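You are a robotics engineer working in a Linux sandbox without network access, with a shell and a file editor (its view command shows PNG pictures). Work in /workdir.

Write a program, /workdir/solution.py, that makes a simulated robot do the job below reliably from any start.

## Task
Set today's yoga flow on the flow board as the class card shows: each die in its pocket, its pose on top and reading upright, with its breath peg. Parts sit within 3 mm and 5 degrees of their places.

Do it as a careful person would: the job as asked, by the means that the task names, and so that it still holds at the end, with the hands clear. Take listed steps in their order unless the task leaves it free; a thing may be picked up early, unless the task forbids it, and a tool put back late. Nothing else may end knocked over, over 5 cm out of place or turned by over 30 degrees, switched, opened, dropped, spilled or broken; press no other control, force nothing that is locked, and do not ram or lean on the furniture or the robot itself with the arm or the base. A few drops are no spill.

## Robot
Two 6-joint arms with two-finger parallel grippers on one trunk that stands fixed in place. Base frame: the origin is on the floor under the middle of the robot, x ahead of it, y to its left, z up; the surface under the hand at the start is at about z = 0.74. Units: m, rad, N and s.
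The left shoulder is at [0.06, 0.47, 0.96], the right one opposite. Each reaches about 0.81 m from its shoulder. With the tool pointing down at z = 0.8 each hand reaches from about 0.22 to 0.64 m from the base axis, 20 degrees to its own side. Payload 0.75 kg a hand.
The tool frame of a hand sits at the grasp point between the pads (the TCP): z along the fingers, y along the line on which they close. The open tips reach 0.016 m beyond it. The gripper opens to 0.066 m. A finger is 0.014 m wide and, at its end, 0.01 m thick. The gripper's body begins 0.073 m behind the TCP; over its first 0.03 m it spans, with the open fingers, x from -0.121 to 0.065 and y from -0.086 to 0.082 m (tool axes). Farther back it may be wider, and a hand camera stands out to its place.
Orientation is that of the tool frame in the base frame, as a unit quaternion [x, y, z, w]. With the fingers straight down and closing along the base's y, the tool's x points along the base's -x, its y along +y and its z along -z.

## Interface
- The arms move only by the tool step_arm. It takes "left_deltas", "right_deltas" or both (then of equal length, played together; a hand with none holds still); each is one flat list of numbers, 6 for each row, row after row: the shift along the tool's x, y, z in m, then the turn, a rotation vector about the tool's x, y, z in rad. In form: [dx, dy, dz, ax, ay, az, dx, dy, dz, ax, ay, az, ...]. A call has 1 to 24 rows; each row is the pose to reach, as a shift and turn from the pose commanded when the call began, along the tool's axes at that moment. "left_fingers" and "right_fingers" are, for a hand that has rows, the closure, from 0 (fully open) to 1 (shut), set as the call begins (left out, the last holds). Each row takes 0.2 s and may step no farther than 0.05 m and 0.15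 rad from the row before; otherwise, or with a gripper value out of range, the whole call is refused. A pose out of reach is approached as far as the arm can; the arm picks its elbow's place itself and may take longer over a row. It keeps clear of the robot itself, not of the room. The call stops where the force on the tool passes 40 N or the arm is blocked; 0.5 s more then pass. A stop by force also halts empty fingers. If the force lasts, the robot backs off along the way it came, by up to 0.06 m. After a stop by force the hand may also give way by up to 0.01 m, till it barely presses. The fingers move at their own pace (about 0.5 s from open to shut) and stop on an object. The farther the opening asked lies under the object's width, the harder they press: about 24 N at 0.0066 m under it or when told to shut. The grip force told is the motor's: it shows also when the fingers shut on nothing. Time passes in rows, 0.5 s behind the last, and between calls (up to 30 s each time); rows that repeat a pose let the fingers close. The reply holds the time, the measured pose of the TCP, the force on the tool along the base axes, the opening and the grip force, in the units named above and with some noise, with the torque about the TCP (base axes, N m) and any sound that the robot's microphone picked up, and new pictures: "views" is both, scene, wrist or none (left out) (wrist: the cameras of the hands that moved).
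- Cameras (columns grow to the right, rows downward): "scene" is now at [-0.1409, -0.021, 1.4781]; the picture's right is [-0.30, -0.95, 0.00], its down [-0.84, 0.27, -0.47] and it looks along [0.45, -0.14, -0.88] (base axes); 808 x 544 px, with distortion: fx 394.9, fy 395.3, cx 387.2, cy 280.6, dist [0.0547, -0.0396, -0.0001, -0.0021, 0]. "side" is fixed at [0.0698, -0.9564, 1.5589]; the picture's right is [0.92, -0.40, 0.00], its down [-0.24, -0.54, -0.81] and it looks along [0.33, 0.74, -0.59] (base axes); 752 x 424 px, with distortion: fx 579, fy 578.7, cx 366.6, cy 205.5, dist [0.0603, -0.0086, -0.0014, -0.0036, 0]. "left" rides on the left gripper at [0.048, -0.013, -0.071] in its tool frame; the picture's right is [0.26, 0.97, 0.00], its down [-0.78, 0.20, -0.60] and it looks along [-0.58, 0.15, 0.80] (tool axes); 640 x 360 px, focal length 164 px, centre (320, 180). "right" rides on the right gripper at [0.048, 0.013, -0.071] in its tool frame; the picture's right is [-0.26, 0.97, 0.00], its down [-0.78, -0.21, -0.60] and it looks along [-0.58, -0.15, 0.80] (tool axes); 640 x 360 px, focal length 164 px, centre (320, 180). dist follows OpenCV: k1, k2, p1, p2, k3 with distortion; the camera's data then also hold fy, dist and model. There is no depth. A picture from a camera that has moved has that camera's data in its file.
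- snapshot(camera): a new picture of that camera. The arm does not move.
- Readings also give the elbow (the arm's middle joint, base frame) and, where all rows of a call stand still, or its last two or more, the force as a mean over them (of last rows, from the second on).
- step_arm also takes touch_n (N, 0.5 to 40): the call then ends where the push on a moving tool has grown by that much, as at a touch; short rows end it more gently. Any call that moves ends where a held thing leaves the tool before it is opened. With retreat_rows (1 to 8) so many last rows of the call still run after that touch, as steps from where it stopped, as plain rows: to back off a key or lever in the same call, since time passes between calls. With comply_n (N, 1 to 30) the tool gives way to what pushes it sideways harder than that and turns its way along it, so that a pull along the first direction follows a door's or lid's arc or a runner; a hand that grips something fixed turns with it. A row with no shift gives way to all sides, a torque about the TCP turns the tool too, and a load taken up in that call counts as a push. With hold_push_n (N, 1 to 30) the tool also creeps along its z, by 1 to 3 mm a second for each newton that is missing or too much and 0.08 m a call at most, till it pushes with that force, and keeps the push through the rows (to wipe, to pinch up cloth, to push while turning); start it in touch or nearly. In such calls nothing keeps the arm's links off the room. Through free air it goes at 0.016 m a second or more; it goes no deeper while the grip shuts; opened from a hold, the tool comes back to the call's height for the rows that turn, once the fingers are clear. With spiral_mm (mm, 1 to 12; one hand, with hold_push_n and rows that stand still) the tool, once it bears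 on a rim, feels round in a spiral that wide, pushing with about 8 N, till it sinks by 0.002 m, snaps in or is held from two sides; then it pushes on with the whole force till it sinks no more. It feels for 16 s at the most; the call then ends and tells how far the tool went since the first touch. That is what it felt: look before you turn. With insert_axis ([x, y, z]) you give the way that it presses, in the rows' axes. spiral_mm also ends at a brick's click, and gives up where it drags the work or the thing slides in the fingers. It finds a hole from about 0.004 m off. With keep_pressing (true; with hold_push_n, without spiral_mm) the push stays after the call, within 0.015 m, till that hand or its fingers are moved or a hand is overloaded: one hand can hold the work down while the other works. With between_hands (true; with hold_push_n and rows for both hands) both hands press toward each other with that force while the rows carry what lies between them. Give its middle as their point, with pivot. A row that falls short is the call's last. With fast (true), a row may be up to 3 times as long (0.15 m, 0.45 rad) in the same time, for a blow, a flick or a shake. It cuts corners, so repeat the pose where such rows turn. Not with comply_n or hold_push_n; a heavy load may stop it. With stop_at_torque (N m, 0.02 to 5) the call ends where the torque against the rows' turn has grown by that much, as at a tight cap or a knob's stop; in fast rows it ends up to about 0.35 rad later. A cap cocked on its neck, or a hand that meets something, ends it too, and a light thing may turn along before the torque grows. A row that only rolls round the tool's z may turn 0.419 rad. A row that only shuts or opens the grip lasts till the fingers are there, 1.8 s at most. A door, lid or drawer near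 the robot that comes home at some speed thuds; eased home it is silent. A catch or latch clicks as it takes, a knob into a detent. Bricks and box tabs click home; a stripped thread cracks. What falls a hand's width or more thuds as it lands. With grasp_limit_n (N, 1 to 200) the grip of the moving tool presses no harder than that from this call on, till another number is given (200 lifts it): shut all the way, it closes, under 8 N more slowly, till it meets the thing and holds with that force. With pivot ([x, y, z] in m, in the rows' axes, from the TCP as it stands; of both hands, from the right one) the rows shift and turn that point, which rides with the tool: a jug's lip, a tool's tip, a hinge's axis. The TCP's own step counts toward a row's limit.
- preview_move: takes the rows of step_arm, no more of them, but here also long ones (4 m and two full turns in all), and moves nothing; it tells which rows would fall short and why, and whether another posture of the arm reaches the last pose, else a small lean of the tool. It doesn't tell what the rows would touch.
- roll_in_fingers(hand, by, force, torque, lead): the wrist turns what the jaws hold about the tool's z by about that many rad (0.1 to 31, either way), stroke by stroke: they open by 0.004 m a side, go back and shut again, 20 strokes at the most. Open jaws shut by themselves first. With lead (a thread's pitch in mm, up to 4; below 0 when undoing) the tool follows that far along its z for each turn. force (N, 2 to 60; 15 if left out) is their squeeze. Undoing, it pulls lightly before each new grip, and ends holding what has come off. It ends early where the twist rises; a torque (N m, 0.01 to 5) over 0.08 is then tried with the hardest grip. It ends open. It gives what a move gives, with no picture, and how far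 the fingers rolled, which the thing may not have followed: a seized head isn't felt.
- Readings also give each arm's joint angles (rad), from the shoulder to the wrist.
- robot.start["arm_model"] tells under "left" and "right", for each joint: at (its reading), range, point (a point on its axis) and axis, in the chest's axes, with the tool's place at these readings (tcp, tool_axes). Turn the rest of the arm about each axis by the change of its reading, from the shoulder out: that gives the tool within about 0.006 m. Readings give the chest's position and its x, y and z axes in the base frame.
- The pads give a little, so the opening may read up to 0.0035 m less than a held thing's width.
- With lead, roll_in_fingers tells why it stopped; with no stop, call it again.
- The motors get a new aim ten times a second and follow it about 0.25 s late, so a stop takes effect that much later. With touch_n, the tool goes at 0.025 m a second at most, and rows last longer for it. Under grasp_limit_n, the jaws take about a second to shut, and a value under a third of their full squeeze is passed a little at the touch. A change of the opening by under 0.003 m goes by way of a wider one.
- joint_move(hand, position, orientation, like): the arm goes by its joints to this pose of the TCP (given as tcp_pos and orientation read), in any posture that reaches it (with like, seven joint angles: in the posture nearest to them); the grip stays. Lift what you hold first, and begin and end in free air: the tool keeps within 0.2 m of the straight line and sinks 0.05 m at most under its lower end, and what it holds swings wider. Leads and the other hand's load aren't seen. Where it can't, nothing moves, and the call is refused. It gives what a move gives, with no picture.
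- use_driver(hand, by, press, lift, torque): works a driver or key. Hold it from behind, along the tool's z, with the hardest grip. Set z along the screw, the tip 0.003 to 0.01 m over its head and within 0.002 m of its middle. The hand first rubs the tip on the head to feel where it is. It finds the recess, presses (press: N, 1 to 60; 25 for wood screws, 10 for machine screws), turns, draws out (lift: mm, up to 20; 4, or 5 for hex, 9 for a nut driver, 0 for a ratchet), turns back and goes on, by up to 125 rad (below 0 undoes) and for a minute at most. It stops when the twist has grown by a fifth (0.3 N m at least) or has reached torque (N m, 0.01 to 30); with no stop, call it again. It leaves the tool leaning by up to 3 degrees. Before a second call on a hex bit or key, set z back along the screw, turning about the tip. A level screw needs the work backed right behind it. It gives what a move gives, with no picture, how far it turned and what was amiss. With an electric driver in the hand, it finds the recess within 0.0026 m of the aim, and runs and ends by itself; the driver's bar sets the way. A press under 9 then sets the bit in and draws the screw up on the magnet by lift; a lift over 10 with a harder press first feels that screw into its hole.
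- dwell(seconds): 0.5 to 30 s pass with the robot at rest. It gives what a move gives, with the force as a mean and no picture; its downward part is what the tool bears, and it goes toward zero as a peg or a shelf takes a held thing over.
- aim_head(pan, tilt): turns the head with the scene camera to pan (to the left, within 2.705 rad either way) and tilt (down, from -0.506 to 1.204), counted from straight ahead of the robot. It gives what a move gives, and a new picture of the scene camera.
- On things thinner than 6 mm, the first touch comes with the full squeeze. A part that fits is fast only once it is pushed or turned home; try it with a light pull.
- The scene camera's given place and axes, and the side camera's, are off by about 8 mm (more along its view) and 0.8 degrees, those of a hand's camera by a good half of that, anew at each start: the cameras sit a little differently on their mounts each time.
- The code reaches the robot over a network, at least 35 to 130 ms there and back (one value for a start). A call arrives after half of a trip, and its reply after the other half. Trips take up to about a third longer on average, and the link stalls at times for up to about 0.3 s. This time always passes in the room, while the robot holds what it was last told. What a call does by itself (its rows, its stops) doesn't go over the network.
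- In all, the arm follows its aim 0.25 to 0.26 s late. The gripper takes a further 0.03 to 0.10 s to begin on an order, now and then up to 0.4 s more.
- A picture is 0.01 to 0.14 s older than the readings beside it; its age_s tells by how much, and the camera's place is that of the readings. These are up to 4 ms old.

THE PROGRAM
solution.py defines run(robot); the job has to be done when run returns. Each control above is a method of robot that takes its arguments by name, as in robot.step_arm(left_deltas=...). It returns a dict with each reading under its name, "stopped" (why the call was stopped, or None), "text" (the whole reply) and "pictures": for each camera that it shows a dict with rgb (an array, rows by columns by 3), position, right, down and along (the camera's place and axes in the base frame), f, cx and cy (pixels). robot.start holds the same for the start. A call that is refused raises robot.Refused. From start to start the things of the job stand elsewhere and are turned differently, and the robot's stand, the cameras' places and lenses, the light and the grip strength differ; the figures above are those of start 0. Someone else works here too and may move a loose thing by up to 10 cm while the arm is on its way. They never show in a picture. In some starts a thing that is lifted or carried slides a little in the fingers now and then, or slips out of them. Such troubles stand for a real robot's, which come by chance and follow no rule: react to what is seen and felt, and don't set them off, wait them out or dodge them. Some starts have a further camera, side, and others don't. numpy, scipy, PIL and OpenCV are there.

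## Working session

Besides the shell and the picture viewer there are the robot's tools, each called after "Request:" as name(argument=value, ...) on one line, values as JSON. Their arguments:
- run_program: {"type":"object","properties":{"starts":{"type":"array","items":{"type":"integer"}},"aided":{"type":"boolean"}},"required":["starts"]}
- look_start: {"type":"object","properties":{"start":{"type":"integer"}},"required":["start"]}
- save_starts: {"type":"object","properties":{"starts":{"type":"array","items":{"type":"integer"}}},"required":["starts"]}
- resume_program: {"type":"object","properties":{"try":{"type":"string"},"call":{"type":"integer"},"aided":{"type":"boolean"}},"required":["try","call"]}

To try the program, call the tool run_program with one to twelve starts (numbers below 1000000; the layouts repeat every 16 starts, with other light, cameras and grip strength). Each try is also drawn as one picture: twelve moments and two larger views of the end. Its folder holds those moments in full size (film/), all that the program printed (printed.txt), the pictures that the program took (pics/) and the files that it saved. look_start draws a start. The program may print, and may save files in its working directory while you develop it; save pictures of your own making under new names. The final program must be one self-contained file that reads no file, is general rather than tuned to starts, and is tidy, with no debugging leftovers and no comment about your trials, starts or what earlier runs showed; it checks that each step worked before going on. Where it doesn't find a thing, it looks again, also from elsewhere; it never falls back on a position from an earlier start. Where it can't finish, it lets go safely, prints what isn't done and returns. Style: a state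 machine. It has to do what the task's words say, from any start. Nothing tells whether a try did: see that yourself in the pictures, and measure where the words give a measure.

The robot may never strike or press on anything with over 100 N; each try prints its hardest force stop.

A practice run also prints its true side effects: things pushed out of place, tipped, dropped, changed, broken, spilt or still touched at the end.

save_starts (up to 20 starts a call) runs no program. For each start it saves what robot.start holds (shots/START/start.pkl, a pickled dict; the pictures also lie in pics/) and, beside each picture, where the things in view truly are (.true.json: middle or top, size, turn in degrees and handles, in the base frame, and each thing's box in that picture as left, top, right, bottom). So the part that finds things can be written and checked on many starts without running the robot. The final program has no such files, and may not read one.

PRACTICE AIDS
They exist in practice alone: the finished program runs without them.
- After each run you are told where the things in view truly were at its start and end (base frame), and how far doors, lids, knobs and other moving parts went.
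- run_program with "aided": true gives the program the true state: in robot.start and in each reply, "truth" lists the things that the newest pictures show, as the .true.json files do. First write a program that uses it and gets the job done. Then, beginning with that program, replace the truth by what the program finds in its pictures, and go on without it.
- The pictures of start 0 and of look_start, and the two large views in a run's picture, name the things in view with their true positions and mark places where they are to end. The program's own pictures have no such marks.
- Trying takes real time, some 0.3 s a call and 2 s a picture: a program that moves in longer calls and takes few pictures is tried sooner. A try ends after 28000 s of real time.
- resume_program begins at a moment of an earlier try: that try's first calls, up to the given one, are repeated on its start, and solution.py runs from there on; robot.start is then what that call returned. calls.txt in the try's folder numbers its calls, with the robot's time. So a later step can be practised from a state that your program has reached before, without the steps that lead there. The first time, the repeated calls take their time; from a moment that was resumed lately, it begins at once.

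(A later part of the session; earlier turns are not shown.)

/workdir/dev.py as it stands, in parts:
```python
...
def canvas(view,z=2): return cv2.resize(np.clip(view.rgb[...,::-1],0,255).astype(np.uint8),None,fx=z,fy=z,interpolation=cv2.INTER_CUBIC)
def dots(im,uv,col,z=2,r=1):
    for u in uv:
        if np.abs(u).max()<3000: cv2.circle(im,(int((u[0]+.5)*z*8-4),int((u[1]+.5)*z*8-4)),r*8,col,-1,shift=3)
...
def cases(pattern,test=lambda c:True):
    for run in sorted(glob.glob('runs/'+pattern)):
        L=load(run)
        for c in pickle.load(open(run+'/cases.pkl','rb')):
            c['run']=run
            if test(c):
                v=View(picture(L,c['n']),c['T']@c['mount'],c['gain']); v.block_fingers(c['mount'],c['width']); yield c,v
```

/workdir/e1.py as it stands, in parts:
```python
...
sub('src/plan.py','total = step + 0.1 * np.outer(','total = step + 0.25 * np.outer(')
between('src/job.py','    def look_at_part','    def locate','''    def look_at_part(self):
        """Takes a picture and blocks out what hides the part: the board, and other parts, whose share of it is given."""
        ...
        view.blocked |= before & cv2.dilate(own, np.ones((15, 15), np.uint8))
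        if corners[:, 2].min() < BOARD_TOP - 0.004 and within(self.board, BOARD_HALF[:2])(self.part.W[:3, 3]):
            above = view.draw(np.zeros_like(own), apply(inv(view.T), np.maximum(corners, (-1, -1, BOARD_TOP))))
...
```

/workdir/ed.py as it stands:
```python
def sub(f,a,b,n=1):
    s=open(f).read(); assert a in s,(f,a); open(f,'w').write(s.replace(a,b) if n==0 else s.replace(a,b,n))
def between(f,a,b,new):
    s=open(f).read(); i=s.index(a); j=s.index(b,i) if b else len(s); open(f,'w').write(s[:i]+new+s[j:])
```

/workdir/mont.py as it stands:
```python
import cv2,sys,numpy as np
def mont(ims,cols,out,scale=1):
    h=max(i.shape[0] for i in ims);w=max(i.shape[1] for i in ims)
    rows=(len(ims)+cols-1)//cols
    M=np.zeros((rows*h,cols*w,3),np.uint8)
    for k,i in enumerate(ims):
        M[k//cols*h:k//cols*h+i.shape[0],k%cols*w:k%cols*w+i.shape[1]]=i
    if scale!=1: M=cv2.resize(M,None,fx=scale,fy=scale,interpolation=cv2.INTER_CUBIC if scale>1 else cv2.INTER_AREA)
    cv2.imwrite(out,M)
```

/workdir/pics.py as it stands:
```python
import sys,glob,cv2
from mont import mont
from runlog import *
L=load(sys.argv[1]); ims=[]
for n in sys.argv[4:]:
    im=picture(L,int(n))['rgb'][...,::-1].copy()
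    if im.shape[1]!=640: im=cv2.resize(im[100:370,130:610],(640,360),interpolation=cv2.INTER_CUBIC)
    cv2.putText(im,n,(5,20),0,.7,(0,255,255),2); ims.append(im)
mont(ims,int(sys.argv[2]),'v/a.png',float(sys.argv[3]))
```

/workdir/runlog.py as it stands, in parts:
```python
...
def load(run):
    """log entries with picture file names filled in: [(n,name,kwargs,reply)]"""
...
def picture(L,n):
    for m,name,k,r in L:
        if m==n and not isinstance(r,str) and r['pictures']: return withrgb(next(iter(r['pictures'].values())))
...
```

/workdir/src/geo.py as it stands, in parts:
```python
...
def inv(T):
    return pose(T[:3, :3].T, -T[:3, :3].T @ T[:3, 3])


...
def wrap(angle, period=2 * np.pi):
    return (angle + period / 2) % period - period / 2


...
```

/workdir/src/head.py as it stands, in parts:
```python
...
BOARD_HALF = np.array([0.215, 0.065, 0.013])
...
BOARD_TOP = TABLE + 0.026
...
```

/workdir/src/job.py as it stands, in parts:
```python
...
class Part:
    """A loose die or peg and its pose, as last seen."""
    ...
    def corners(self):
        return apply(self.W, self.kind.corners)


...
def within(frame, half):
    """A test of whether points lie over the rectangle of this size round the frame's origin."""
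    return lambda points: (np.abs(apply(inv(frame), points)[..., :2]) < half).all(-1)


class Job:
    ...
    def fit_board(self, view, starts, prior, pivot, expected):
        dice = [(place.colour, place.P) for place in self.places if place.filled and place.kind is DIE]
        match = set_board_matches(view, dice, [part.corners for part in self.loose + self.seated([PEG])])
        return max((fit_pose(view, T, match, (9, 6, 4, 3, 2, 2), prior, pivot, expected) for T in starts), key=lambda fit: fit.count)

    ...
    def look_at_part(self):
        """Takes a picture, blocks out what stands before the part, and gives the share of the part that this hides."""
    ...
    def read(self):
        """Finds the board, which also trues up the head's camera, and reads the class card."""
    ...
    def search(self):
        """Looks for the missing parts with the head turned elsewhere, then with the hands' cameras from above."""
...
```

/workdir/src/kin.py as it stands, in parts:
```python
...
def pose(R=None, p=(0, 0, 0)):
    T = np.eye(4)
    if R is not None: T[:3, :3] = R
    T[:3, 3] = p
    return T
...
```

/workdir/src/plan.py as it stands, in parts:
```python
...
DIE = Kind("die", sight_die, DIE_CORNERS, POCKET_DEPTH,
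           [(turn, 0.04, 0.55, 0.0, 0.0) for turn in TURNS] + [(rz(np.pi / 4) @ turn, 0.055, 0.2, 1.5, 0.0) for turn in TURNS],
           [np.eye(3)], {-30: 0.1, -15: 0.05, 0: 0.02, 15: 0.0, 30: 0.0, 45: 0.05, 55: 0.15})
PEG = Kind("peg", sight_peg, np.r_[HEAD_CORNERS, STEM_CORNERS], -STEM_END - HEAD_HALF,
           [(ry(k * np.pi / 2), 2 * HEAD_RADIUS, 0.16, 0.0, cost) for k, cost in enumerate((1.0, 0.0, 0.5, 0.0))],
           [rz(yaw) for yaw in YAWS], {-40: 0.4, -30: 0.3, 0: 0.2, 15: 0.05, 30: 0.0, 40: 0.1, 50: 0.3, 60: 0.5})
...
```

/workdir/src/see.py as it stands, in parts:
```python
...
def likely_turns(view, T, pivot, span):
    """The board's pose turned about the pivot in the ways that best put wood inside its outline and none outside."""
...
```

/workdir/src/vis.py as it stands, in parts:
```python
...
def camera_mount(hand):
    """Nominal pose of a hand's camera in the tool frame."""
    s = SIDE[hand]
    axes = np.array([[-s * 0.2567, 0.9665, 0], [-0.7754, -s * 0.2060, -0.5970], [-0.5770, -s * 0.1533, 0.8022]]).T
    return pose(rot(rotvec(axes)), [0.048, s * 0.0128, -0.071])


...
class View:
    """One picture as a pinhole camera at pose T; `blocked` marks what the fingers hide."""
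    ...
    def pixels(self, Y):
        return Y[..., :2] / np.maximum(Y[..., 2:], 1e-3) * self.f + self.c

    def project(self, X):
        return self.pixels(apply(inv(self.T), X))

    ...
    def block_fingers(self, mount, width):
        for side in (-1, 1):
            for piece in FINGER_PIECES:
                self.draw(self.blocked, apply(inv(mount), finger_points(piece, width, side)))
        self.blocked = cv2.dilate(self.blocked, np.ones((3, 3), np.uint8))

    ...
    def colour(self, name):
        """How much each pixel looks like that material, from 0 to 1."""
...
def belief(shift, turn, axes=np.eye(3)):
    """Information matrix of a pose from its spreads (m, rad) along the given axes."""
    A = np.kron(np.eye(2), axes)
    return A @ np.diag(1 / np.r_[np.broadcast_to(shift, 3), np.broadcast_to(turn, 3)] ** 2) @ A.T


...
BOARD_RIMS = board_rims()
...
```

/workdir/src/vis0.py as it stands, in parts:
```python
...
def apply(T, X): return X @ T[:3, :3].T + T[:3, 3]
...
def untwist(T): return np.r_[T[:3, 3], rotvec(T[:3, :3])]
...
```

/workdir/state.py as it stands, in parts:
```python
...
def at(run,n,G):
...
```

```bash
cd /workdir; cat exp/trace.py exp/drop.py; ls runs | grep 015; grep -n "does not sit" -B6 runs/015_start38/trace.txt | cut -c1-200 | head -40
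```

```text
# ======== development trace
import pickle, time, traceback
np.set_printoptions(precision=1,suppress=True,linewidth=200,sign=' ')
LOG=[]; NOTE=[]
def say(*a): NOTE.append(' '.join(str(x) for x in a))
class Spy:
    def __init__(s,r): s.r=r; s.start=r.start; s.Refused=r.Refused; s.t=0; s.n=0; s.things=[]; s.log('start',{},r.start)
    def log(s,n,k,r):
        s.t=r.get('t',s.t); s.things=r.get('truth') or s.things; r=dict(r)
        r['pictures']={c:{x:y for x,y in p.items() if x!='rgb'} for c,p in (r.get('pictures') or {}).items()}; LOG.append((s.n,n,k,r))
    def __getattr__(s,n):
        def f(**k):
            try: r=getattr(s.r,n)(**k)
            except s.Refused as e: LOG.append((s.n,n,k,str(e))); raise
            s.n+=1; s.log(n,k,r)
            if r.get('stopped'): say('    STOP',s.n,r['stopped'])
            m=[l for l in r.get('text','').split('\n') if 'sound' in l or 'heard' in l]
            if m: say('    SOUND',s.n,m)
            return r
        return f
def mm(v): return np.array2string(np.asarray(v)*1e3)
def dg(R): return np.array2string(np.degrees(rotvec(R[:3,:3])))
def desc(a,G):
    z=G[:3,2]; y=G[:3,1]; yaw=heading(np.cross(y,UP)); tilt=np.degrees(np.arctan2(z@rz(yaw)[:,0],-z[2]))
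    return '%s(%d,%d)@%s'%(a.hand[0].upper(),np.degrees(yaw),round(tilt),(G[:3,3]*1e3).round().astype(int))
def wrapped(name,after):
    f=getattr(Job,name)
    def g(self,*a,**k):
        before=None if self.part is None else self.part.W.copy()
        try: r=f(self,*a,**k)
        except (Setback,self.robot.Refused) as e: say('  !!',name,'#%d'%self.robot.n,e); raise
        after(self,r,before,*a); return r
    setattr(Job,name,g)
def st(name,extra=lambda j:''):
    wrapped(name,lambda j,r,b:say('%s #%d t=%.0f ->%s %s'%(name,j.robot.n,j.robot.t,r.name,extra(j))))
st('read'); st('calibrate'); st('recover'); st('finish'); st('search'); st('set_down'); st('insert'); st('check',lambda j:j.place.filled)
st('survey',lambda j:'%s board %s %.1f spots %d'%(' '.join(p.colour[:3]+('_' if p.kind is PEG and abs(p.W[2,2])<.5 else '') for p in j.loose),mm(j.board[:2,3]),np.degrees(heading(j.board[:3,0])),len(j.spots)))
st('choose',lambda j:'' if j.part is None else '=========== %s %s at %s'%(j.place.name,j.part.colour,mm(j.part.W[:3,3])))
st('approach',lambda j:desc(j.arm,j.G)+' hold %d'%j.hold)
st('grasp',lambda j:'w %.1f'%(j.arm.width*1e3)); st('carry',lambda j:desc(j.arm,j.G))
wrapped('locate',lambda j,r,b:say('    locate #%d'%j.robot.n,mm(j.part.W[:3,3]-b[:3,3]),dg(j.part.W@inv(b)) if j.part.kind is DIE else j.part.W[:3,2]*10))
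def _held(j,r,b,*a):
    H=j.arm.mount@ST[-1] if ST else j.H; e=''
    if getattr(j,'_H',None) is not None and j._n==j.place.tries and j._p is j.part:
        D=j._H; e='d %s %s'%(mm(H[:3,3]-D[:3,3]),dg(H@inv(D)) if j.part.kind is DIE else np.degrees(np.cross(D[:3,2],H[:3,2])))
    j._H,j._n,j._p=H,j.place.tries,j.part; j._last='H %s %s %s'%(mm(H[:3,3]),e,SC[-1])
    if sys._getframe(2).f_code.co_name!='seen_miss': say('    held #%d'%j.robot.n,j._last)
wrapped('sight_held',_held)
def _board(j,r,b,*a):
    B=r; f=FB[-1]; S=j.place.seat(B,j.part.W); foot=(0,0,-j.part.kind.foot); off=j.part.W[:3,:3]@(j.part.W[:3,:3].T@S[:3,:3]@foot if j.part.kind is DIE and 0 else np.array(foot))+j.part.W[:3,3]-apply(S,np.array(foot))
    say('    board #%d %.2f/%d'%(j.robot.n,f.support,f.count),'loc',mm((B@j.place.P-j.board@j.place.P)[:3,3]),'off',mm(off),dg(j.part.W@inv(S)),'F',j.arm.reply[j.arm.hand+'_force'],j._last if sys._getframe(2).f_code.co_name=='seen_miss' else SC[-1])
wrapped('sight_board',_board)
import sys
FB=[]; _fb=Job.fit_board
def _f2(j,*a): FB.append(_fb(j,*a)); return FB[-1]
Job.fit_board=_f2
_glide=Arm.glide
def _g(a,*goals,**k):
    _glide(a,*goals,**k)
    if sys._getframe(1).f_code.co_name in ('insert','grasp','set_down'): say('      glide #%d'%a.robot.n,'lag',mm(a.T[:3,3]-goals[-1][:3,3]),'z %.1f'%(a.T[2,3]*1e3))
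Arm.glide=_g
SC=['']; ST=[]
for _k in (DIE,PEG):
    def _s(*a,_f=_k.sight):
        s,T=_f(*a); SC.append('s%.2f'%s); ST.append(T) 
        if s<=.4: say('    poor sight %.2f'%s)
        return s,T
    _k.sight=_s
_lp=Job.look_at_part
def _lp2(j):
    s=_lp(j); CASES.append(dict(n=j.robot.n,why=sys._getframe(1).f_code.co_name,hand=j.arm.hand,T=j.arm.T,mount=j.arm.mount,gain=j.arm.gain,width=j.arm.width,H=j.H,kind=j.part.kind.name,colour=j.part.colour,W=j.part.W,board=j.board,place=j.place.name,filled=[p.filled for p in j.places],loose=[(p.kind.name,p.colour,p.W) for p in j.loose],holder=j.holder))
    if s>.05: say('    hidden %.2f'%s)
    return s
Job.look_at_part=_lp2; CASES=[]
_learn=Arm.learn
def _l(a,B,f,pv):
    e=untwist(inv(a.T)@B@inv(f.T)@inv(a.mount)); say('    cal',a.hand,mm(e[:3]),np.degrees(e[3:]),'%.2f/%d'%(f.support,f.count)); _learn(a,B,f,pv)
Arm.learn=_l
def verdict(spy):
    T=spy.aim_head(pan=.1,tilt=.9)['truth']; b=[t for t in T if t['name']=='flow board'][0]; B=pose(rz(np.radians(b['yaw'])),b['centre']); bad=[]
    for s,(c,p) in enumerate(zip(DICE,'blue orange orange blue blue orange'.split())):
        for nm,X in ((c+' pose die',pocket_point(s)+.021*UP),(p+' breath peg',hole_point(s)+.0175*UP)):
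            if not any(t['name']==nm and np.linalg.norm(apply(B,X)-t['centre'])<.004 and abs(apply(B,X)[2]-t['centre'][2])<.0016 and t['tilt']<4 and ('peg' in nm or abs(wrap(t['yaw']-b['yaw'],360))<4) for t in T): bad.append((s+1,nm))
    print('VERDICT',bad or 'ok')
def run(robot):
    spy=Spy(robot); t0=time.time()
    try:
        Job(spy).run()
        if robot.start.get('truth') is not None: verdict(spy)
    except Exception: say(traceback.format_exc()); print(traceback.format_exc()[-1500:])
    finally:
        print('calls',spy.n,'t',spy.t,'real %.0f cpu %.0f'%(time.time()-t0,time.process_time()))
        if 'replay' in vars(robot): print('\n'.join(NOTE[-robot.replay:]))
        else: pickle.dump(LOG,open('log.pkl','wb')); pickle.dump(CASES,open('cases.pkl','wb')); open('trace.txt','w').write('\n'.join(NOTE)+'\n')

# ---- practice only: let parts fall at random moments
import os
DROPS=[0]; _send=Arm.send; JOB=[]
_init=Job.__init__
def _i2(j,r):
    _init(j,r); JOB.append(j); j.rng=np.random.default_rng(int(abs(r.start['left_tcp_pos'][0])*1e6)+int(time.time())//600)
Job.__init__=_i2
def _send2(a,aims,opening=None,**k):
    j=JOB[0] if JOB else None
    f=sys._getframe(1); names=[]
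    while f: names.append(f.f_code.co_name); f=f.f_back
    if j and j.H is not None and opening is None and DROPS[0]<MAXDROPS and 'recover' not in names and 'let_go' not in names:
        p=PDROP['insert'] if 'insert' in names else PDROP['carry'] if 'carry' in names else PDROP['other']
        if j.rng.random()<p:
            DROPS[0]+=1; n=len(aims); cut=int(n*(j.rng.random() if 'carry' not in names else j.rng.random()**.4))
            if cut: _send(a,aims[:cut])
            say('    DROP',j.robot.n,j.part,'at',mm((a.T@j.H)[:3,3]))
            _send(a,(list(aims[cut:])+[aims[-1]]*2)[:2] if 'carry' in names else [a.aim]*2,a.width+.007)
            _send(a,[a.aim]*3,0.0)
            raise Setback('dropped on purpose')
    _send(a,aims,opening,**k)
Arm.send=_send2
MAXDROPS=7; PDROP=dict(insert=.07,carry=.22,other=.04)
015_start35
015_start38
015_start39
015_start41
015_start42
015_start43
015_start46
015_start47
151-      glide #197 lag [ 0.1 -2.4 -0.1] z 807.1
152-    board #198 0.62/105 loc [ 0.   1.2 -1.4] off [-0.5 -2.7 19.4] [ 0.1  0.3  0. ] F [-0.4, 0.2, 0.7] H [ 2.8 -0.6 12.8] d [ 0.2 -0.2 -0.7] [-0.1 -0.3  0.1] s1.01
153-      glide #199 lag [ 0.3 -1.5  5.5] z 797.9
154-      glide #200 lag [-0.6 -1.9 -0.2] z 789.2
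155-      glide #201 lag [ 0.4  0.   2.5] z 788.4
156-    poor sight 0.00
157:  !! sight_held #202 the orange peg does not sit in the fingers as it should
158:  !! insert #202 the orange peg does not sit in the fingers as it should
--
353-      glide #440 lag [-0.  -1.6 -0.8] z 808.9
354-    board #441 0.62/280 loc [ 1.3 -0.3 -0.1] off [-1.  -1.5 18.7] [-0.   0.2  0. ] F [1.2, -1.0, 1.5] H [ 2.4 -0.6 14.2] d [ 0.3 -0.  -1.1] [ 0.2 -0.  -0.1] s0.87
355-      glide #442 lag [ 1.9 -0.7  5.3] z 800.6
356-      glide #443 lag [-1.2 -1.  -0.6] z 791.7
357-      glide #444 lag [-0.4  0.4  0.8] z 789.6
358-    poor sight 0.00
359:  !! sight_held #445 the orange peg does not sit in the fingers as it should
360:  !! insert #445 the orange peg does not sit in the fingers as it should
--
456-      glide #557 lag [ 0.9 -1.5 -1.1] z 807.1
457-    board #558 0.68/222 loc [-1.  -0.2  0.1] off [ 0.5 -0.7 18.2] [-0.  -0.1 -0. ] F [0.6, -1.6, 0.8] H [ 4.2 -0.5 11.7] d [ 0.3 -0.1 -0.9] [-0.1  0.2  0.1] s0.99
458-      glide #559 lag [ 0.9  0.2  2.6] z 796.9
459-      glide #560 lag [ 0.4  0.2  0.5] z 791.8
460-      glide #561 lag [-0.5  0.4  0.1] z 788.0
461-    poor sight 0.00
462:  !! sight_held #562 the orange peg does not sit in the fingers as it should
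463:  !! insert #562 the orange peg does not sit in the fingers as it should
--
476-      glide #583 lag [ 1.2 -0.3 -0. ] z 808.5
477-    board #584 0.70/231 loc [-0.8 -0.2  0.3] off [ 0.6 -0.2 18.9] [-0.3  0.2 -0. ] F [0.4, 0.4, 0.2] H [ 3.  -0.6 12.9] d [ 0.3 -0.1 -1. ] [ 0.  -0.1 -0. ] s1.05
478-      glide #585 lag [ 0.7 -0.3  3.2] z 797.8
479-      glide #586 lag [ 0.4  0.1 -0.4] z 791.3
480-      glide #587 lag [-0.1  0.3  0.5] z 788.7
481-    poor sight 0.00
482:  !! sight_held #588 the orange peg does not sit in the fingers as it should
483:  !! insert #588 the orange peg does not sit in the fingers as it should
--
495-    board #608 0.68/236 loc [-1.4  0.3  0.3] off [  0.8   1.   45.9] [ 0.1  0.5  0. ] F [-2.4, 1.9, 0.3] s0.97
496-      glide #609 lag [ 0.4 -0.5  1.2] z 810.5
497-    board #610 0.67/209 loc [-1.6 -0.1  0.5] off [ 0.6 -0.3 20. ] [ 0.  -0.2 -0. ] F [1.0, 0.2, 1.5] H [ 3.2 -0.5 13.8] d [ 0.2 -0.1 -0.5] [-0.1 -0.2  0.1] s0.99
498-      glide #611 lag [ 0.5  0.6  0.2] z 795.1
```

```bash
cd /workdir; cat > t60.py <<'E'
from dev import *
import state
ims=[]
for run,n in (('015_start38',202),('015_start38',445),('015_start43',260),('015_start46',358)):
    for c,v in cases(run,lambda c:c['n']==n):
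        class J(Job):
            def __init__(s): pass
        j=J(); j.board=c['board']; K={'die':DIE,'peg':PEG}
        j.loose=[Part(K[k],col,W) for k,col,W in c['loose']]; j.places=[]; j.part=Part(K[c['kind']],c['colour'],c['W'])
        class A: 
            def look(s): return v
        j.arm=A(); j.look_at_part()
        im=canvas(v,3); b=cv2.resize(v.blocked,None,fx=3,fy=3,interpolation=0); im[b>0]//=2
        dots(im,v.project(j.part.corners),(0,255,0),3)
        u=(v.project(c['W'][:3,3])*3).astype(int); ims.append(im[max(0,u[1]-200):u[1]+200,u[0]-200:u[0]+200])
        print(c['W'][:3,3]*1e3,c['W'][:3,2])
mont(ims,4,'v/a.png',1)
E
python3 t60.py
```

```text
[ 510.   311.6  775.4] [-0. -0.  1.]
[ 513.4  242.8  775.3] [-0. -0.  1.]
[ 538.4  234.1  776. ] [ 0.  0.  1.]
[ 465.8 -167.5  775.4] [ 0. -0.  1.]
```

View /workdir/v/a.png

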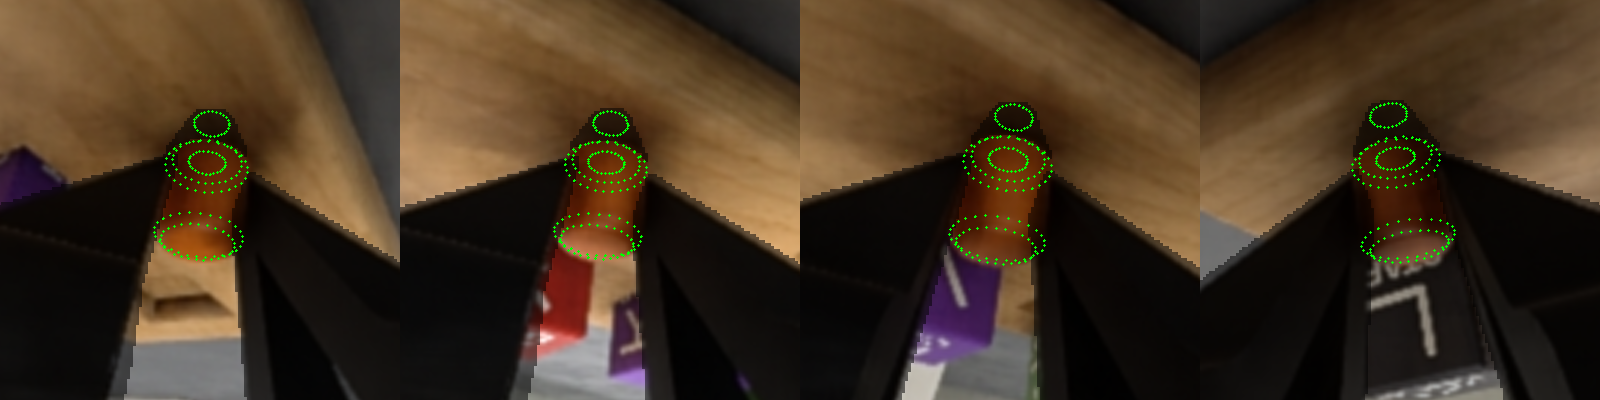

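```bash
cd /workdir; python3 - <<'E'
from ed import *
sub('src/job.py',"if corners[:, 2].min() < BOARD_TOP - 0.004 and within(self.board, BOARD_HALF[:2])(self.part.W[:3, 3]):",
 "if self.part.kind is DIE and corners[:, 2].min() < BOARD_TOP - 0.004 and within(self.board, BOARD_HALF[:2])(self.part.W[:3, 3]):")
E
for s in 35 41; do echo == $s; grep -E "DROP|!!|^choose|^survey|^search" runs/015_start$s/trace.txt | cut -c1-150 | awk '{print}' | tail -n 62; done
```

```text
== 35
choose #580 t=1272 ->APPROACH =========== pocket 4 yellow at [ 406.5  352.9  759.5]
survey #606 t=1324 ->CHOOSE gre blu ora board [ 595.8   89.8] -92.4 spots 9
choose #606 t=1324 ->SEARCH =========== pocket 4 yellow at [ 611.5   55.5  774.5]
search #631 t=1378 ->CHOOSE 
choose #631 t=1378 ->APPROACH =========== hole 5 blue at [ 384.5 -178.3  760.6]
  !! carry #638 the right arm stopped: stopped in row 8 (right hand): the held thing left the tool; the commanded pose is now the measured one
survey #644 t=1405 ->CHOOSE gre blu ora board [ 595.8   89.8] -92.4 spots 9
choose #644 t=1405 ->APPROACH =========== hole 5 blue at [ 348.1 -230.8  760.9]
  !! locate #647 the blue peg is not where it was
  !! approach #647 the blue peg is not where it was
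survey #653 t=1429 ->CHOOSE gre blu ora board [ 595.8   89.8] -92.4 spots 9
choose #653 t=1429 ->APPROACH =========== hole 5 blue at [ 348.1 -230.8  760.9]
  !! locate #656 the blue peg is not where it was
  !! approach #656 the blue peg is not where it was
survey #662 t=1454 ->CHOOSE gre blu ora board [ 595.8   89.8] -92.4 spots 9
choose #662 t=1454 ->APPROACH =========== hole 5 blue at [ 348.1 -230.8  760.9]
  !! locate #665 the blue peg is not where it was
  !! approach #665 the blue peg is not where it was
survey #671 t=1479 ->CHOOSE gre blu ora board [ 595.8   89.8] -92.4 spots 9
choose #671 t=1479 ->APPROACH =========== hole 5 blue at [ 348.1 -230.8  760.9]
  !! locate #674 the blue peg is not where it was
  !! approach #674 the blue peg is not where it was
survey #680 t=1504 ->CHOOSE gre blu ora board [ 595.8   89.8] -92.4 spots 9
choose #680 t=1504 ->APPROACH =========== pocket 1 green at [ 465.7  257.7  760.1]
survey #701 t=1549 ->CHOOSE blu ora board [ 595.8   89.8] -92.4 spots 9
choose #701 t=1549 ->SEARCH =========== pocket 1 green at [ 616.1  258.1  773.6]
search #713 t=1572 ->CHOOSE 
choose #713 t=1572 ->APPROACH =========== hole 4 blue at [ 348.1 -230.8  760.9]
  !! approach #718 no way to grip the blue peg
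survey #723 t=1602 ->CHOOSE blu ora board [ 595.8   89.8] -92.4 spots 9
choose #723 t=1602 ->APPROACH =========== hole 5 blue at [ 349.  -231.4  761. ]
  !! locate #726 the blue peg is not where it was
  !! approach #726 the blue peg is not where it was
survey #732 t=1627 ->CHOOSE blu ora board [ 595.8   89.8] -92.4 spots 9
choose #732 t=1627 ->APPROACH =========== hole 5 blue at [ 349.  -231.4  761. ]
  !! locate #735 the blue peg is not where it was
  !! approach #735 the blue peg is not where it was
survey #741 t=1652 ->CHOOSE blu ora board [ 595.8   89.8] -92.4 spots 9
choose #741 t=1652 ->APPROACH =========== hole 5 blue at [ 349.  -231.4  761. ]
  !! locate #744 the blue peg is not where it was
  !! approach #744 the blue peg is not where it was
survey #750 t=1677 ->CHOOSE blu ora board [ 595.8   89.8] -92.4 spots 9
choose #750 t=1677 ->APPROACH =========== hole 6 orange at [ 611.  -135.5  760.9]
  !! approach #753 no way to grip the orange peg
survey #758 t=1699 ->CHOOSE blu ora board [ 595.8   89.8] -92.4 spots 9
choose #758 t=1699 ->APPROACH =========== hole 6 orange at [ 611.9 -135.6  761.1]
  !! approach #761 no way to grip the orange peg
survey #767 t=1722 ->CHOOSE blu ora board [ 595.8   89.8] -92.4 spots 9
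choose #767 t=1722 ->APPROACH =========== hole 6 orange at [ 611.7 -135.4  761. ]
  !! approach #770 no way to grip the orange peg
survey #775 t=1744 ->CHOOSE blu ora board [ 595.8   89.8] -92.4 spots 9
choose #775 t=1744 ->SEARCH =========== hole 6 orange at [ 620.2 -135.3  750. ]
search #796 t=1790 ->CHOOSE 
choose #796 t=1790 ->APPROACH =========== hole 4 blue at [ 349.  -231.4  761. ]
  !! approach #798 no way to grip the blue peg
survey #803 t=1810 ->CHOOSE blu ora board [ 595.8   89.8] -92.4 spots 9
choose #803 t=1810 ->SEARCH =========== hole 4 blue at [ 357.8 -233.6  748.7]
search #815 t=1836 ->CHOOSE 
choose #815 t=1836 ->APPROACH =========== hole 4 blue at [ 347.8 -231.   761. ]
  !! approach #820 no way to grip the blue peg
survey #825 t=1867 ->CHOOSE blu ora board [ 595.8   89.8] -92.4 spots 9
choose #825 t=1867 ->FINISH =========== hole 4 blue at [ 355.1 -234.1  749. ]
== 41
survey #4 t=8 ->CALIBRATE gre pur red yel tea bla blu blu blu_ ora ora ora board [ 613.6  172.3] -96.2 spots 5
survey #36 t=85 ->CALIBRATE gre pur red yel tea bla blu blu blu_ ora ora ora board [ 613.6  172.3] -96.2 spots 5
survey #56 t=132 ->CHOOSE gre pur red yel tea bla blu blu blu_ ora ora ora board [ 613.6  172.3] -96.2 spots 5
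choose #56 t=132 ->APPROACH =========== hole 5 blue at [332.3 -87.3 760.8]
  !! grasp #61 the fingers missed the blue peg
survey #67 t=165 ->CHOOSE gre pur red yel tea bla blu blu_ blu ora ora ora board [ 613.6  172.3] -96.2 spots 5
choose #67 t=165 ->APPROACH =========== hole 5 blue at [ 330.6 -140.3  761.5]
  !! approach #70 no way to grip the blue peg
survey #76 t=192 ->CHOOSE gre pur red yel tea bla blu blu_ blu ora ora ora board [ 613.6  172.3] -96.2 spots 5
choose #76 t=192 ->APPROACH =========== hole 6 orange at [ 517.5 -125.2  760.6]
    DROP 82 orange peg at [ 515.  -125.5  797.7]
  !! grasp #84 dropped on purpose
survey #90 t=226 ->CHOOSE gre pur red yel tea bla blu blu_ blu ora ora ora board [ 613.6  172.3] -96.2 spots 6
choose #90 t=226 ->APPROACH =========== pocket 6 black at [ 453.9   67.7  759.9]
    DROP 129 black die at [ 610.9    1.7  804.4]
  !! insert #131 dropped on purpose
survey #137 t=335 ->CHOOSE gre pur red yel tea bla blu_ blu blu ora ora ora board [ 613.6  172.3] -96.2 spots 7
choose #137 t=335 ->APPROACH =========== pocket 6 black at [ 599.6    1.9  785. ]
survey #144 t=364 ->CHOOSE gre pur red yel tea blu blu_ blu ora ora ora board [ 613.6  172.3] -96.2 spots 7
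choose #144 t=364 ->APPROACH =========== hole 6 orange at [ 532.2 -126.6  760.4]
  !! locate #147 the orange peg is not where it was
  !! approach #147 the orange peg is not where it was
survey #153 t=394 ->CHOOSE gre pur red yel tea blu_ blu blu ora ora ora board [ 613.6  172.3] -96.2 spots 7
choose #153 t=394 ->APPROACH =========== hole 6 orange at [ 532.2 -126.6  760.4]
  !! locate #156 the orange peg is not where it was
  !! approach #156 the orange peg is not where it was
survey #162 t=424 ->CHOOSE gre pur red yel tea blu blu_ blu ora ora ora board [ 613.6  172.3] -96.2 spots 7
choose #162 t=424 ->APPROACH =========== hole 5 blue at [ 330.6 -140.4  761.4]
survey #211 t=537 ->CHOOSE gre pur red yel tea blu blu_ ora ora ora board [ 613.6  172.3] -96.2 spots 8
choose #211 t=537 ->APPROACH =========== hole 6 orange at [ 532.2 -126.6  760.4]
  !! locate #214 the orange peg is not where it was
  !! approach #214 the orange peg is not where it was
survey #220 t=569 ->CHOOSE gre pur red yel tea blu blu_ ora ora ora board [ 613.6  172.3] -96.2 spots 8
choose #220 t=569 ->APPROACH =========== hole 6 orange at [ 532.2 -126.6  760.4]
  !! locate #223 the orange peg is not where it was
  !! approach #223 the orange peg is not where it was
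survey #229 t=601 ->CHOOSE gre pur red yel tea blu blu_ ora ora ora board [ 613.6  172.3] -96.2 spots 8
choose #229 t=601 ->APPROACH =========== hole 6 orange at [ 532.2 -126.6  760.4]
  !! locate #232 the orange peg is not where it was
  !! approach #232 the orange peg is not where it was
survey #238 t=634 ->CHOOSE gre pur red yel tea blu blu_ ora ora ora board [ 613.6  172.3] -96.2 spots 8
choose #238 t=634 ->APPROACH =========== hole 6 orange at [ 532.2 -126.6  760.4]
  !! locate #241 the orange peg is not where it was
  !! approach #241 the orange peg is not where it was
survey #247 t=664 ->CHOOSE gre pur red yel tea blu blu_ ora ora ora board [ 613.6  172.3] -96.2 spots 8
choose #247 t=664 ->APPROACH =========== hole 6 orange at [ 532.2 -126.6  760.4]
  !! locate #250 the orange peg is not where it was
  !! approach #250 the orange peg is not where it was
survey #256 t=695 ->CHOOSE gre pur red yel tea blu blu_ ora ora ora board [ 613.6  172.3] -96.2 spots 8
choose #256 t=695 ->FINISH =========== hole 6 orange at [ 532.2 -126.6  760.4]
```

```bash
cd /workdir; head -30 runs/015_start41/trace.txt | cut -c1-160; python3 pics.py 015_start41 3 1 4 59 69 147 256
```

```text
read #3 t=6 ->SURVEY 
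survey #4 t=8 ->CALIBRATE gre pur red yel tea bla blu blu blu_ ora ora ora board [ 613.6  172.3] -96.2 spots 5
    cal right [-32.2 -10.3   5.3] [-1.8 -0.7  1. ] 0.91/151
    cal right [-1.5 -6.6 -1.6] [-1.1 -0.4  1.1] 0.88/287
    cal right [-0.9  1.5  1.7] [ 0.7 -0.1 -0.1] 0.89/154
    cal right [ 0.8  0.3 -2.1] [-0.2  0.3  0.1] 0.81/228
calibrate #32 t=75 ->SURVEY 
survey #36 t=85 ->CALIBRATE gre pur red yel tea bla blu blu blu_ ora ora ora board [ 613.6  172.3] -96.2 spots 5
calibrate #52 t=122 ->SURVEY 
survey #56 t=132 ->CHOOSE gre pur red yel tea bla blu blu blu_ ora ora ora board [ 613.6  172.3] -96.2 spots 5
choose #56 t=132 ->APPROACH =========== hole 5 blue at [332.3 -87.3 760.8]
    locate #59 [-0.1 -1.3  0.2] [-0.  0. 10.]
approach #59 t=148 ->GRASP R(-170,40)@[337 -88 773] hold 0
      glide #60 lag [-0.5 -0.4  0.5] z 773.6
  !! grasp #61 the fingers missed the blue peg
recover #63 t=155 ->SURVEY 
survey #67 t=165 ->CHOOSE gre pur red yel tea bla blu blu_ blu ora ora ora board [ 613.6  172.3] -96.2 spots 5
choose #67 t=165 ->APPROACH =========== hole 5 blue at [ 330.6 -140.3  761.5]
    locate #70 [  3.  -2. -11.] [  0.  -0. -10.]
  !! approach #70 no way to grip the blue peg
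recover #72 t=183 ->SURVEY 
survey #76 t=192 ->CHOOSE gre pur red yel tea bla blu blu_ blu ora ora ora board [ 613.6  172.3] -96.2 spots 5
choose #76 t=192 ->APPROACH =========== hole 6 orange at [ 517.5 -125.2  760.6]
    locate #79 [-1.  -0.9  0.6] [-0.  0. 10.]
approach #79 t=207 ->GRASP R(80,30)@[ 516 -129  774] hold 0
      glide #80 lag [-0.7  0.5  0.8] z 774.8
    DROP 82 orange peg at [ 515.  -125.5  797.7]
  !! grasp #84 dropped on purpose
recover #86 t=218 ->SURVEY 
survey #90 t=226 ->CHOOSE gre pur red yel tea bla blu blu_ blu ora ora ora board [ 613.6  172.3] -96.2 spots 6Traceback (most recent call last):
  File "/workdir/pics.py", line 6, in <module>
    im=picture(L,int(n))['rgb'][...,::-1].copy()
       ~~~~~~~~~~~~~~~~~^^^^^^^
TypeError: 'NoneType' object is not subscriptable
```

```bash
cd /workdir; python3 - <<'E'
from runlog import *
L=load('015_start41')
print([(n,name,list(r['pictures'])) for n,name,k,r in L[:75] if not isinstance(r,str) and r['pictures']])
E
python3 pics.py 015_start41 3 0.8 4 7 10 13 16 19 59 70 147 2>&1 | tail -1
```

```text
[(0, 'start', ['scene', 'right', 'left', 'side']), (3, 'aim_head', ['scene']), (4, 'aim_head', ['scene']), (6, 'snapshot', ['left']), (8, 'snapshot', ['left']), (10, 'snapshot', ['left']), (12, 'snapshot', ['left']), (14, 'snapshot', ['left']), (16, 'snapshot', ['left']), (18, 'snapshot', ['left']), (20, 'snapshot', ['left']), (26, 'snapshot', ['right']), (28, 'snapshot', ['right']), (30, 'snapshot', ['right']), (32, 'snapshot', ['right']), (36, 'aim_head', ['scene']), (38, 'snapshot', ['left']), (40, 'snapshot', ['left']), (42, 'snapshot', ['left']), (44, 'snapshot', ['left']), (46, 'snapshot', ['left']), (48, 'snapshot', ['left']), (50, 'snapshot', ['left']), (52, 'snapshot', ['left']), (56, 'aim_head', ['scene']),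 (59, 'snapshot', ['right']), (67, 'aim_head', ['scene']), (70, 'snapshot', ['right'])]
TypeError: 'NoneType' object is not subscriptable
```

```bash
cd /workdir; python3 pics.py 015_start41 3 0.8 4 6 8 10 12 14 59 70 147 2>&1 | tail -1
```

```text
(no output)
```

View /workdir/v/a.png

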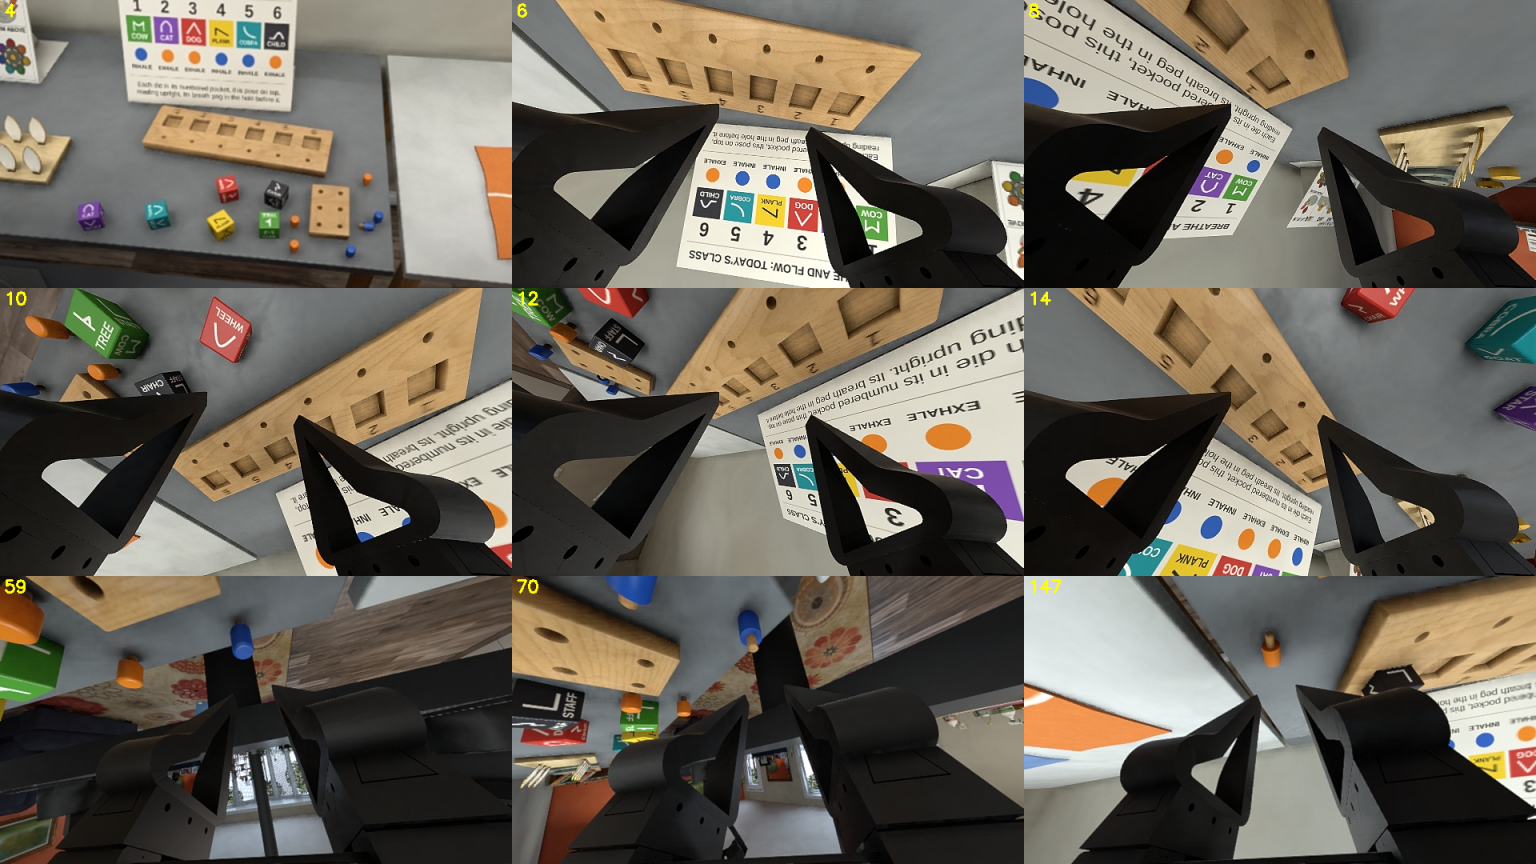

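```bash
cd /workdir; cat > t61.py <<'E'
from dev import *
import state
run='015_start41'; ims=[]
for n in (6,8,10):
    j=state.at(run,n,globals()); arm=j.arms[0]; L=load(run)
    print(arm.gain,j.arms[1].gain,j.gain,untwist(inv(camera_mount('left'))@arm.mount)*1e3)
    v=View(picture(L,n),arm.T@arm.mount,arm.gain); v.block_fingers(arm.mount,arm.width)
    T,pivot=inv(v.T)@j.board,inv(arm.mount)[:3,3]
    fit=j.fit_board(v,likely_turns(v,T,pivot,.11),belief(.012,.08),pivot,T)
    print(fit.support,fit.count,untwist(inv(pose(p=pivot))@fit.T@inv(T)@pose(p=pivot))*1e3)
    im=canvas(v,1); dots(im,v.pixels(apply(T,BOARD_RIMS[0])),(0,0,255),1); dots(im,v.pixels(apply(fit.T,BOARD_RIMS[0])),(0,255,0),1); ims+=[im,cv2.cvtColor((v.colour('wood')*255).astype(np.uint8),8)]
mont(ims,2,'v/a.png',1)
E
python3 t61.py
```

```text
[ 1.  1.  1.] [ 0.9  0.8  0.8] [ 0.9  0.9  0.9] [ 2.7  0.7  2.8 -0.2  0.2  0.7]
0.294478527607362 96 [  0.   -2.3  -6.5  85.9 -45.7 109.7]
[ 1.  1.  1.] [ 0.9  0.8  0.8] [ 0.9  0.9  0.9] [ 2.7  0.7  2.8 -0.2  0.2  0.7]
0.43333333333333335 52 [ 6.3 -0.7 -2.1 36.4 37.4  9.5]
[ 1.  1.  1.] [ 0.9  0.8  0.8] [ 0.9  0.9  0.9] [ 2.7  0.7  2.8 -0.2  0.2  0.7]
0.4281437125748503 143 [-19.1 -22.3 -11.8  41.2   9.2  37.1]
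```

View /workdir/v/a.png

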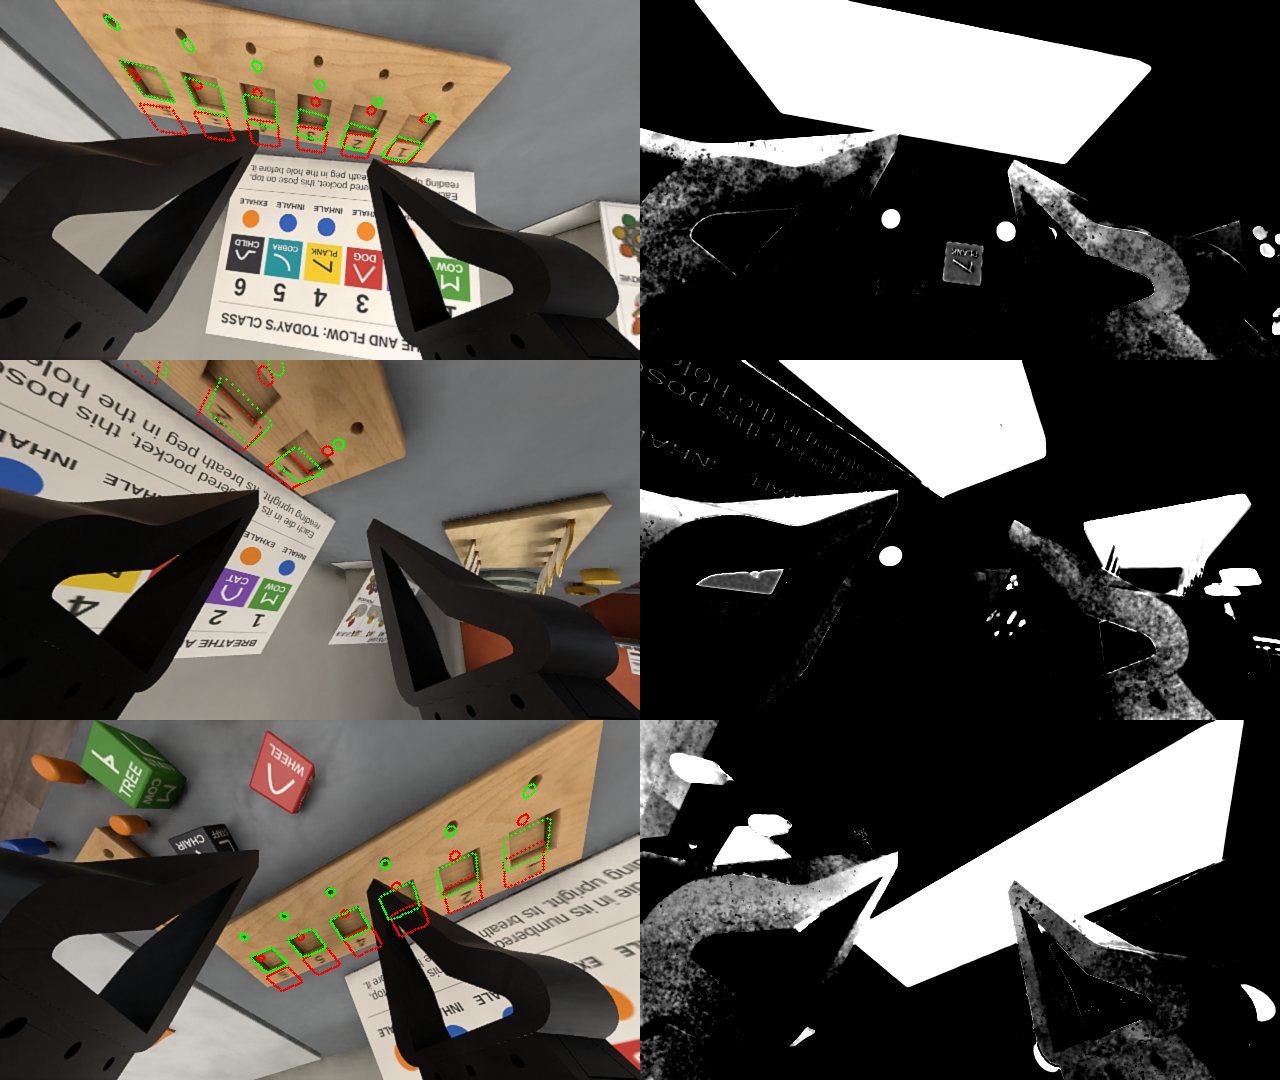

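```bash
cd /workdir; for d in runs/01[1-5]_*; do [ -f $d/trace.txt ] && { echo -n "$d "; grep -m1 "cal left" $d/trace.txt | cut -c14-60 | tr '\n' ' '; grep -m1 "cal right" $d/trace.txt | cut -c14-60 | tr '\n' ' '; grep -c "cal " $d/trace.txt; }; done; python3 - <<'E'
from dev import *
import re
for d in sorted(glob.glob('runs/01[1-5]_*')):
    if not os.path.exists(d+'/trace.txt'): continue
    m=re.search(r'board \[ *(\S+) +(\S+)\] (\S+)',open(d+'/trace.txt').read())
    if not m: continue
    L=load(d); t=[t for n,nm,k,r in L[:5] if not isinstance(r,str) for t in r.get('truth') or [] if t['name']=='flow board'][0]
    print(d[5:],(np.array([float(m[1]),float(m[2])])-np.array(t['centre'][:2])*1e3).round(),round(wrap(float(m[3])-t['yaw'],360),1),end=' | ')
E
```

```text
runs/012_start13 [-17.5   7.8   4.3] [ 2.   0.2 -2.3] 0.83/273 4
runs/012_start20 0
runs/012_start25 [-4.2  2.2 -1.7] [ 1.9 -1.3 -2.4] 0.82/279  [-4.7 -7.9 -3.8] [-0.3 -1.8  1.6] 0.88/293 6
runs/013_start28 [-25.6  13.1   7.4] [-2.   0.9 -2.1] 0.88/280  [-29.3  -9.4   6.4] [ 2.5 -0.8 -3.6] 0.93/170 8
runs/013_start29 [-7.3 26.2  1.3] [ 1.8  0.2 -2.9] 0.82/270  [-20.7  10.8   1.2] [-3.7  0.9 -2.2] 0.89/163 8
runs/013_start33 [16.9  4.9 -5. ] [-0.5 -0.1  0.2] 0.82/230  [ 9.4  9.3 -1. ] [ 2.3  0.5 -0.8] 0.86/149 8
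runs/013_start36 [-6.7  2.5 -0.6] [-1.1 -0.5 -0.6] 0.80/228  [-9.9 -3.9 -0.5] [-1.2  0.2 -4.1] 0.85/184 8
runs/014_start28 [-26.4  14.    7.3] [-2.   1.1 -2. ] 0.90/287  [-29.6  -9.7   6.7] [ 2.5 -0.9 -3.5] 0.93/167 8
runs/014_start29 [-7.1 26.6  1.3] [ 1.7  0.3 -3. ] 0.82/269  [-19.8  11.6   1. ] [-3.4  0.7 -2.4] 0.90/165 8
runs/014_start33 [17.   5.  -5.1] [-0.5 -0.1  0.1] 0.81/228  [ 9.5  9.7 -2. ] [ 2.5  0.6 -0.6] 0.86/150 8
runs/014_start34 [-8.2 19.4  2.6] [-2.1  0.4 -1.1] 0.82/262  [-16.3  15.    0.8] [-1.6 -3.3  2.3] 0.82/227 8
runs/014_start36 [-6.7  2.9 -0.7] [-1.1 -0.5 -0.6] 0.79/224  [-9.1 -2.2 -0.3] [-1.   0.3 -3.8] 0.90/185 8
runs/014_start37 [-21.5  -3.9   1.5] [ 2.8  1.  -3.3] 0.76/211  [-11.9 -17.9   1.6] [-0.1 -0.8 -0.3] 0.80/245 8
runs/015_start35 [-13.8   2.2   0.4] [-2.5 -2.4  1.8] 0.82/256  [-11.6   2.2  -0.6] [-2.  -1.4  0.9] 0.90/201 8
runs/015_start38 [-22.   16.    5.4] [ 0.4  1.5  0.6] 0.82/273  [-21.1  -9.6   3.8] [-0.1  1.9  3.2] 0.95/141 8
runs/015_start39 [  0.9 -23.4  -5.8] [ 2.3 -4.3 -1.1] 0.82/273  [ 7.6 -7.2 -5.3] [-0.1 -0.7 -1.4] 0.94/218 8
runs/015_start41  [-32.2 -10.3   5.3] [-1.8 -0.7  1. ] 0.91/151 4
runs/015_start42 [-2.   3.6  0.5] [-1.6 -0.5  4.1] 0.82/266  [-2.9  2.1 -2.3] [-0.8  0.2 -4.6] 0.89/198 8
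runs/015_start43 [ 9.7 -9.2 -3.9] [-0.9 -1.5  3.3] 0.81/249  [ 9.7 16.1 -6.4] [ 1.6 -3.9 -3.6] 0.86/233 8
runs/015_start46 [ 8.1 -0.2  1.2] [-0.9  2.9  0.2] 0.84/207  [10.6 -7.4 -2.9] [ 1.8  0.3 -2.2] 0.82/235 8
runs/015_start47 [-20.9  27.6  -5.1] [ 1.2 -1.9  1.3] 0.88/271  [-33.7  -5.6   3. ] [-0.7 -2.2  0.5] 0.92/172 8
012_start13 [ 20.   0.] 0.0 | 012_start25 [ 6.  1.] 0.6 | 013_start28 [ 30.   5.] 0.7 | 013_start29 [ 14.  22.] 0.7 | 013_start33 [-16.   9.] -0.1 | 013_start36 [ 7.  3.] 0.7 | 014_start28 [ 30.   5.] 0.7 | 014_start29 [  6.  23.] -0.3 | 014_start33 [-16.   9.] 0.0 | 014_start34 [ 12.  12.] -0.4 | 014_start36 [ 7.  3.] 0.6 | 014_start37 [ 17. -15.] -0.5 | 015_start35 [ 15.   2.] -0.4 | 015_start38 [ 26.   5.] -1.3 | 015_start39 [ -3. -12.] -0.8 | 015_start41 [ 39.   2.] -0.2 | 015_start42 [ 3.  3.] 0.3 | 015_start43 [-13.  -4.] -0.2 | 015_start46 [-10.  -8.] 0.5 | 015_start47 [ 37.   3.] 0.4 | 
```

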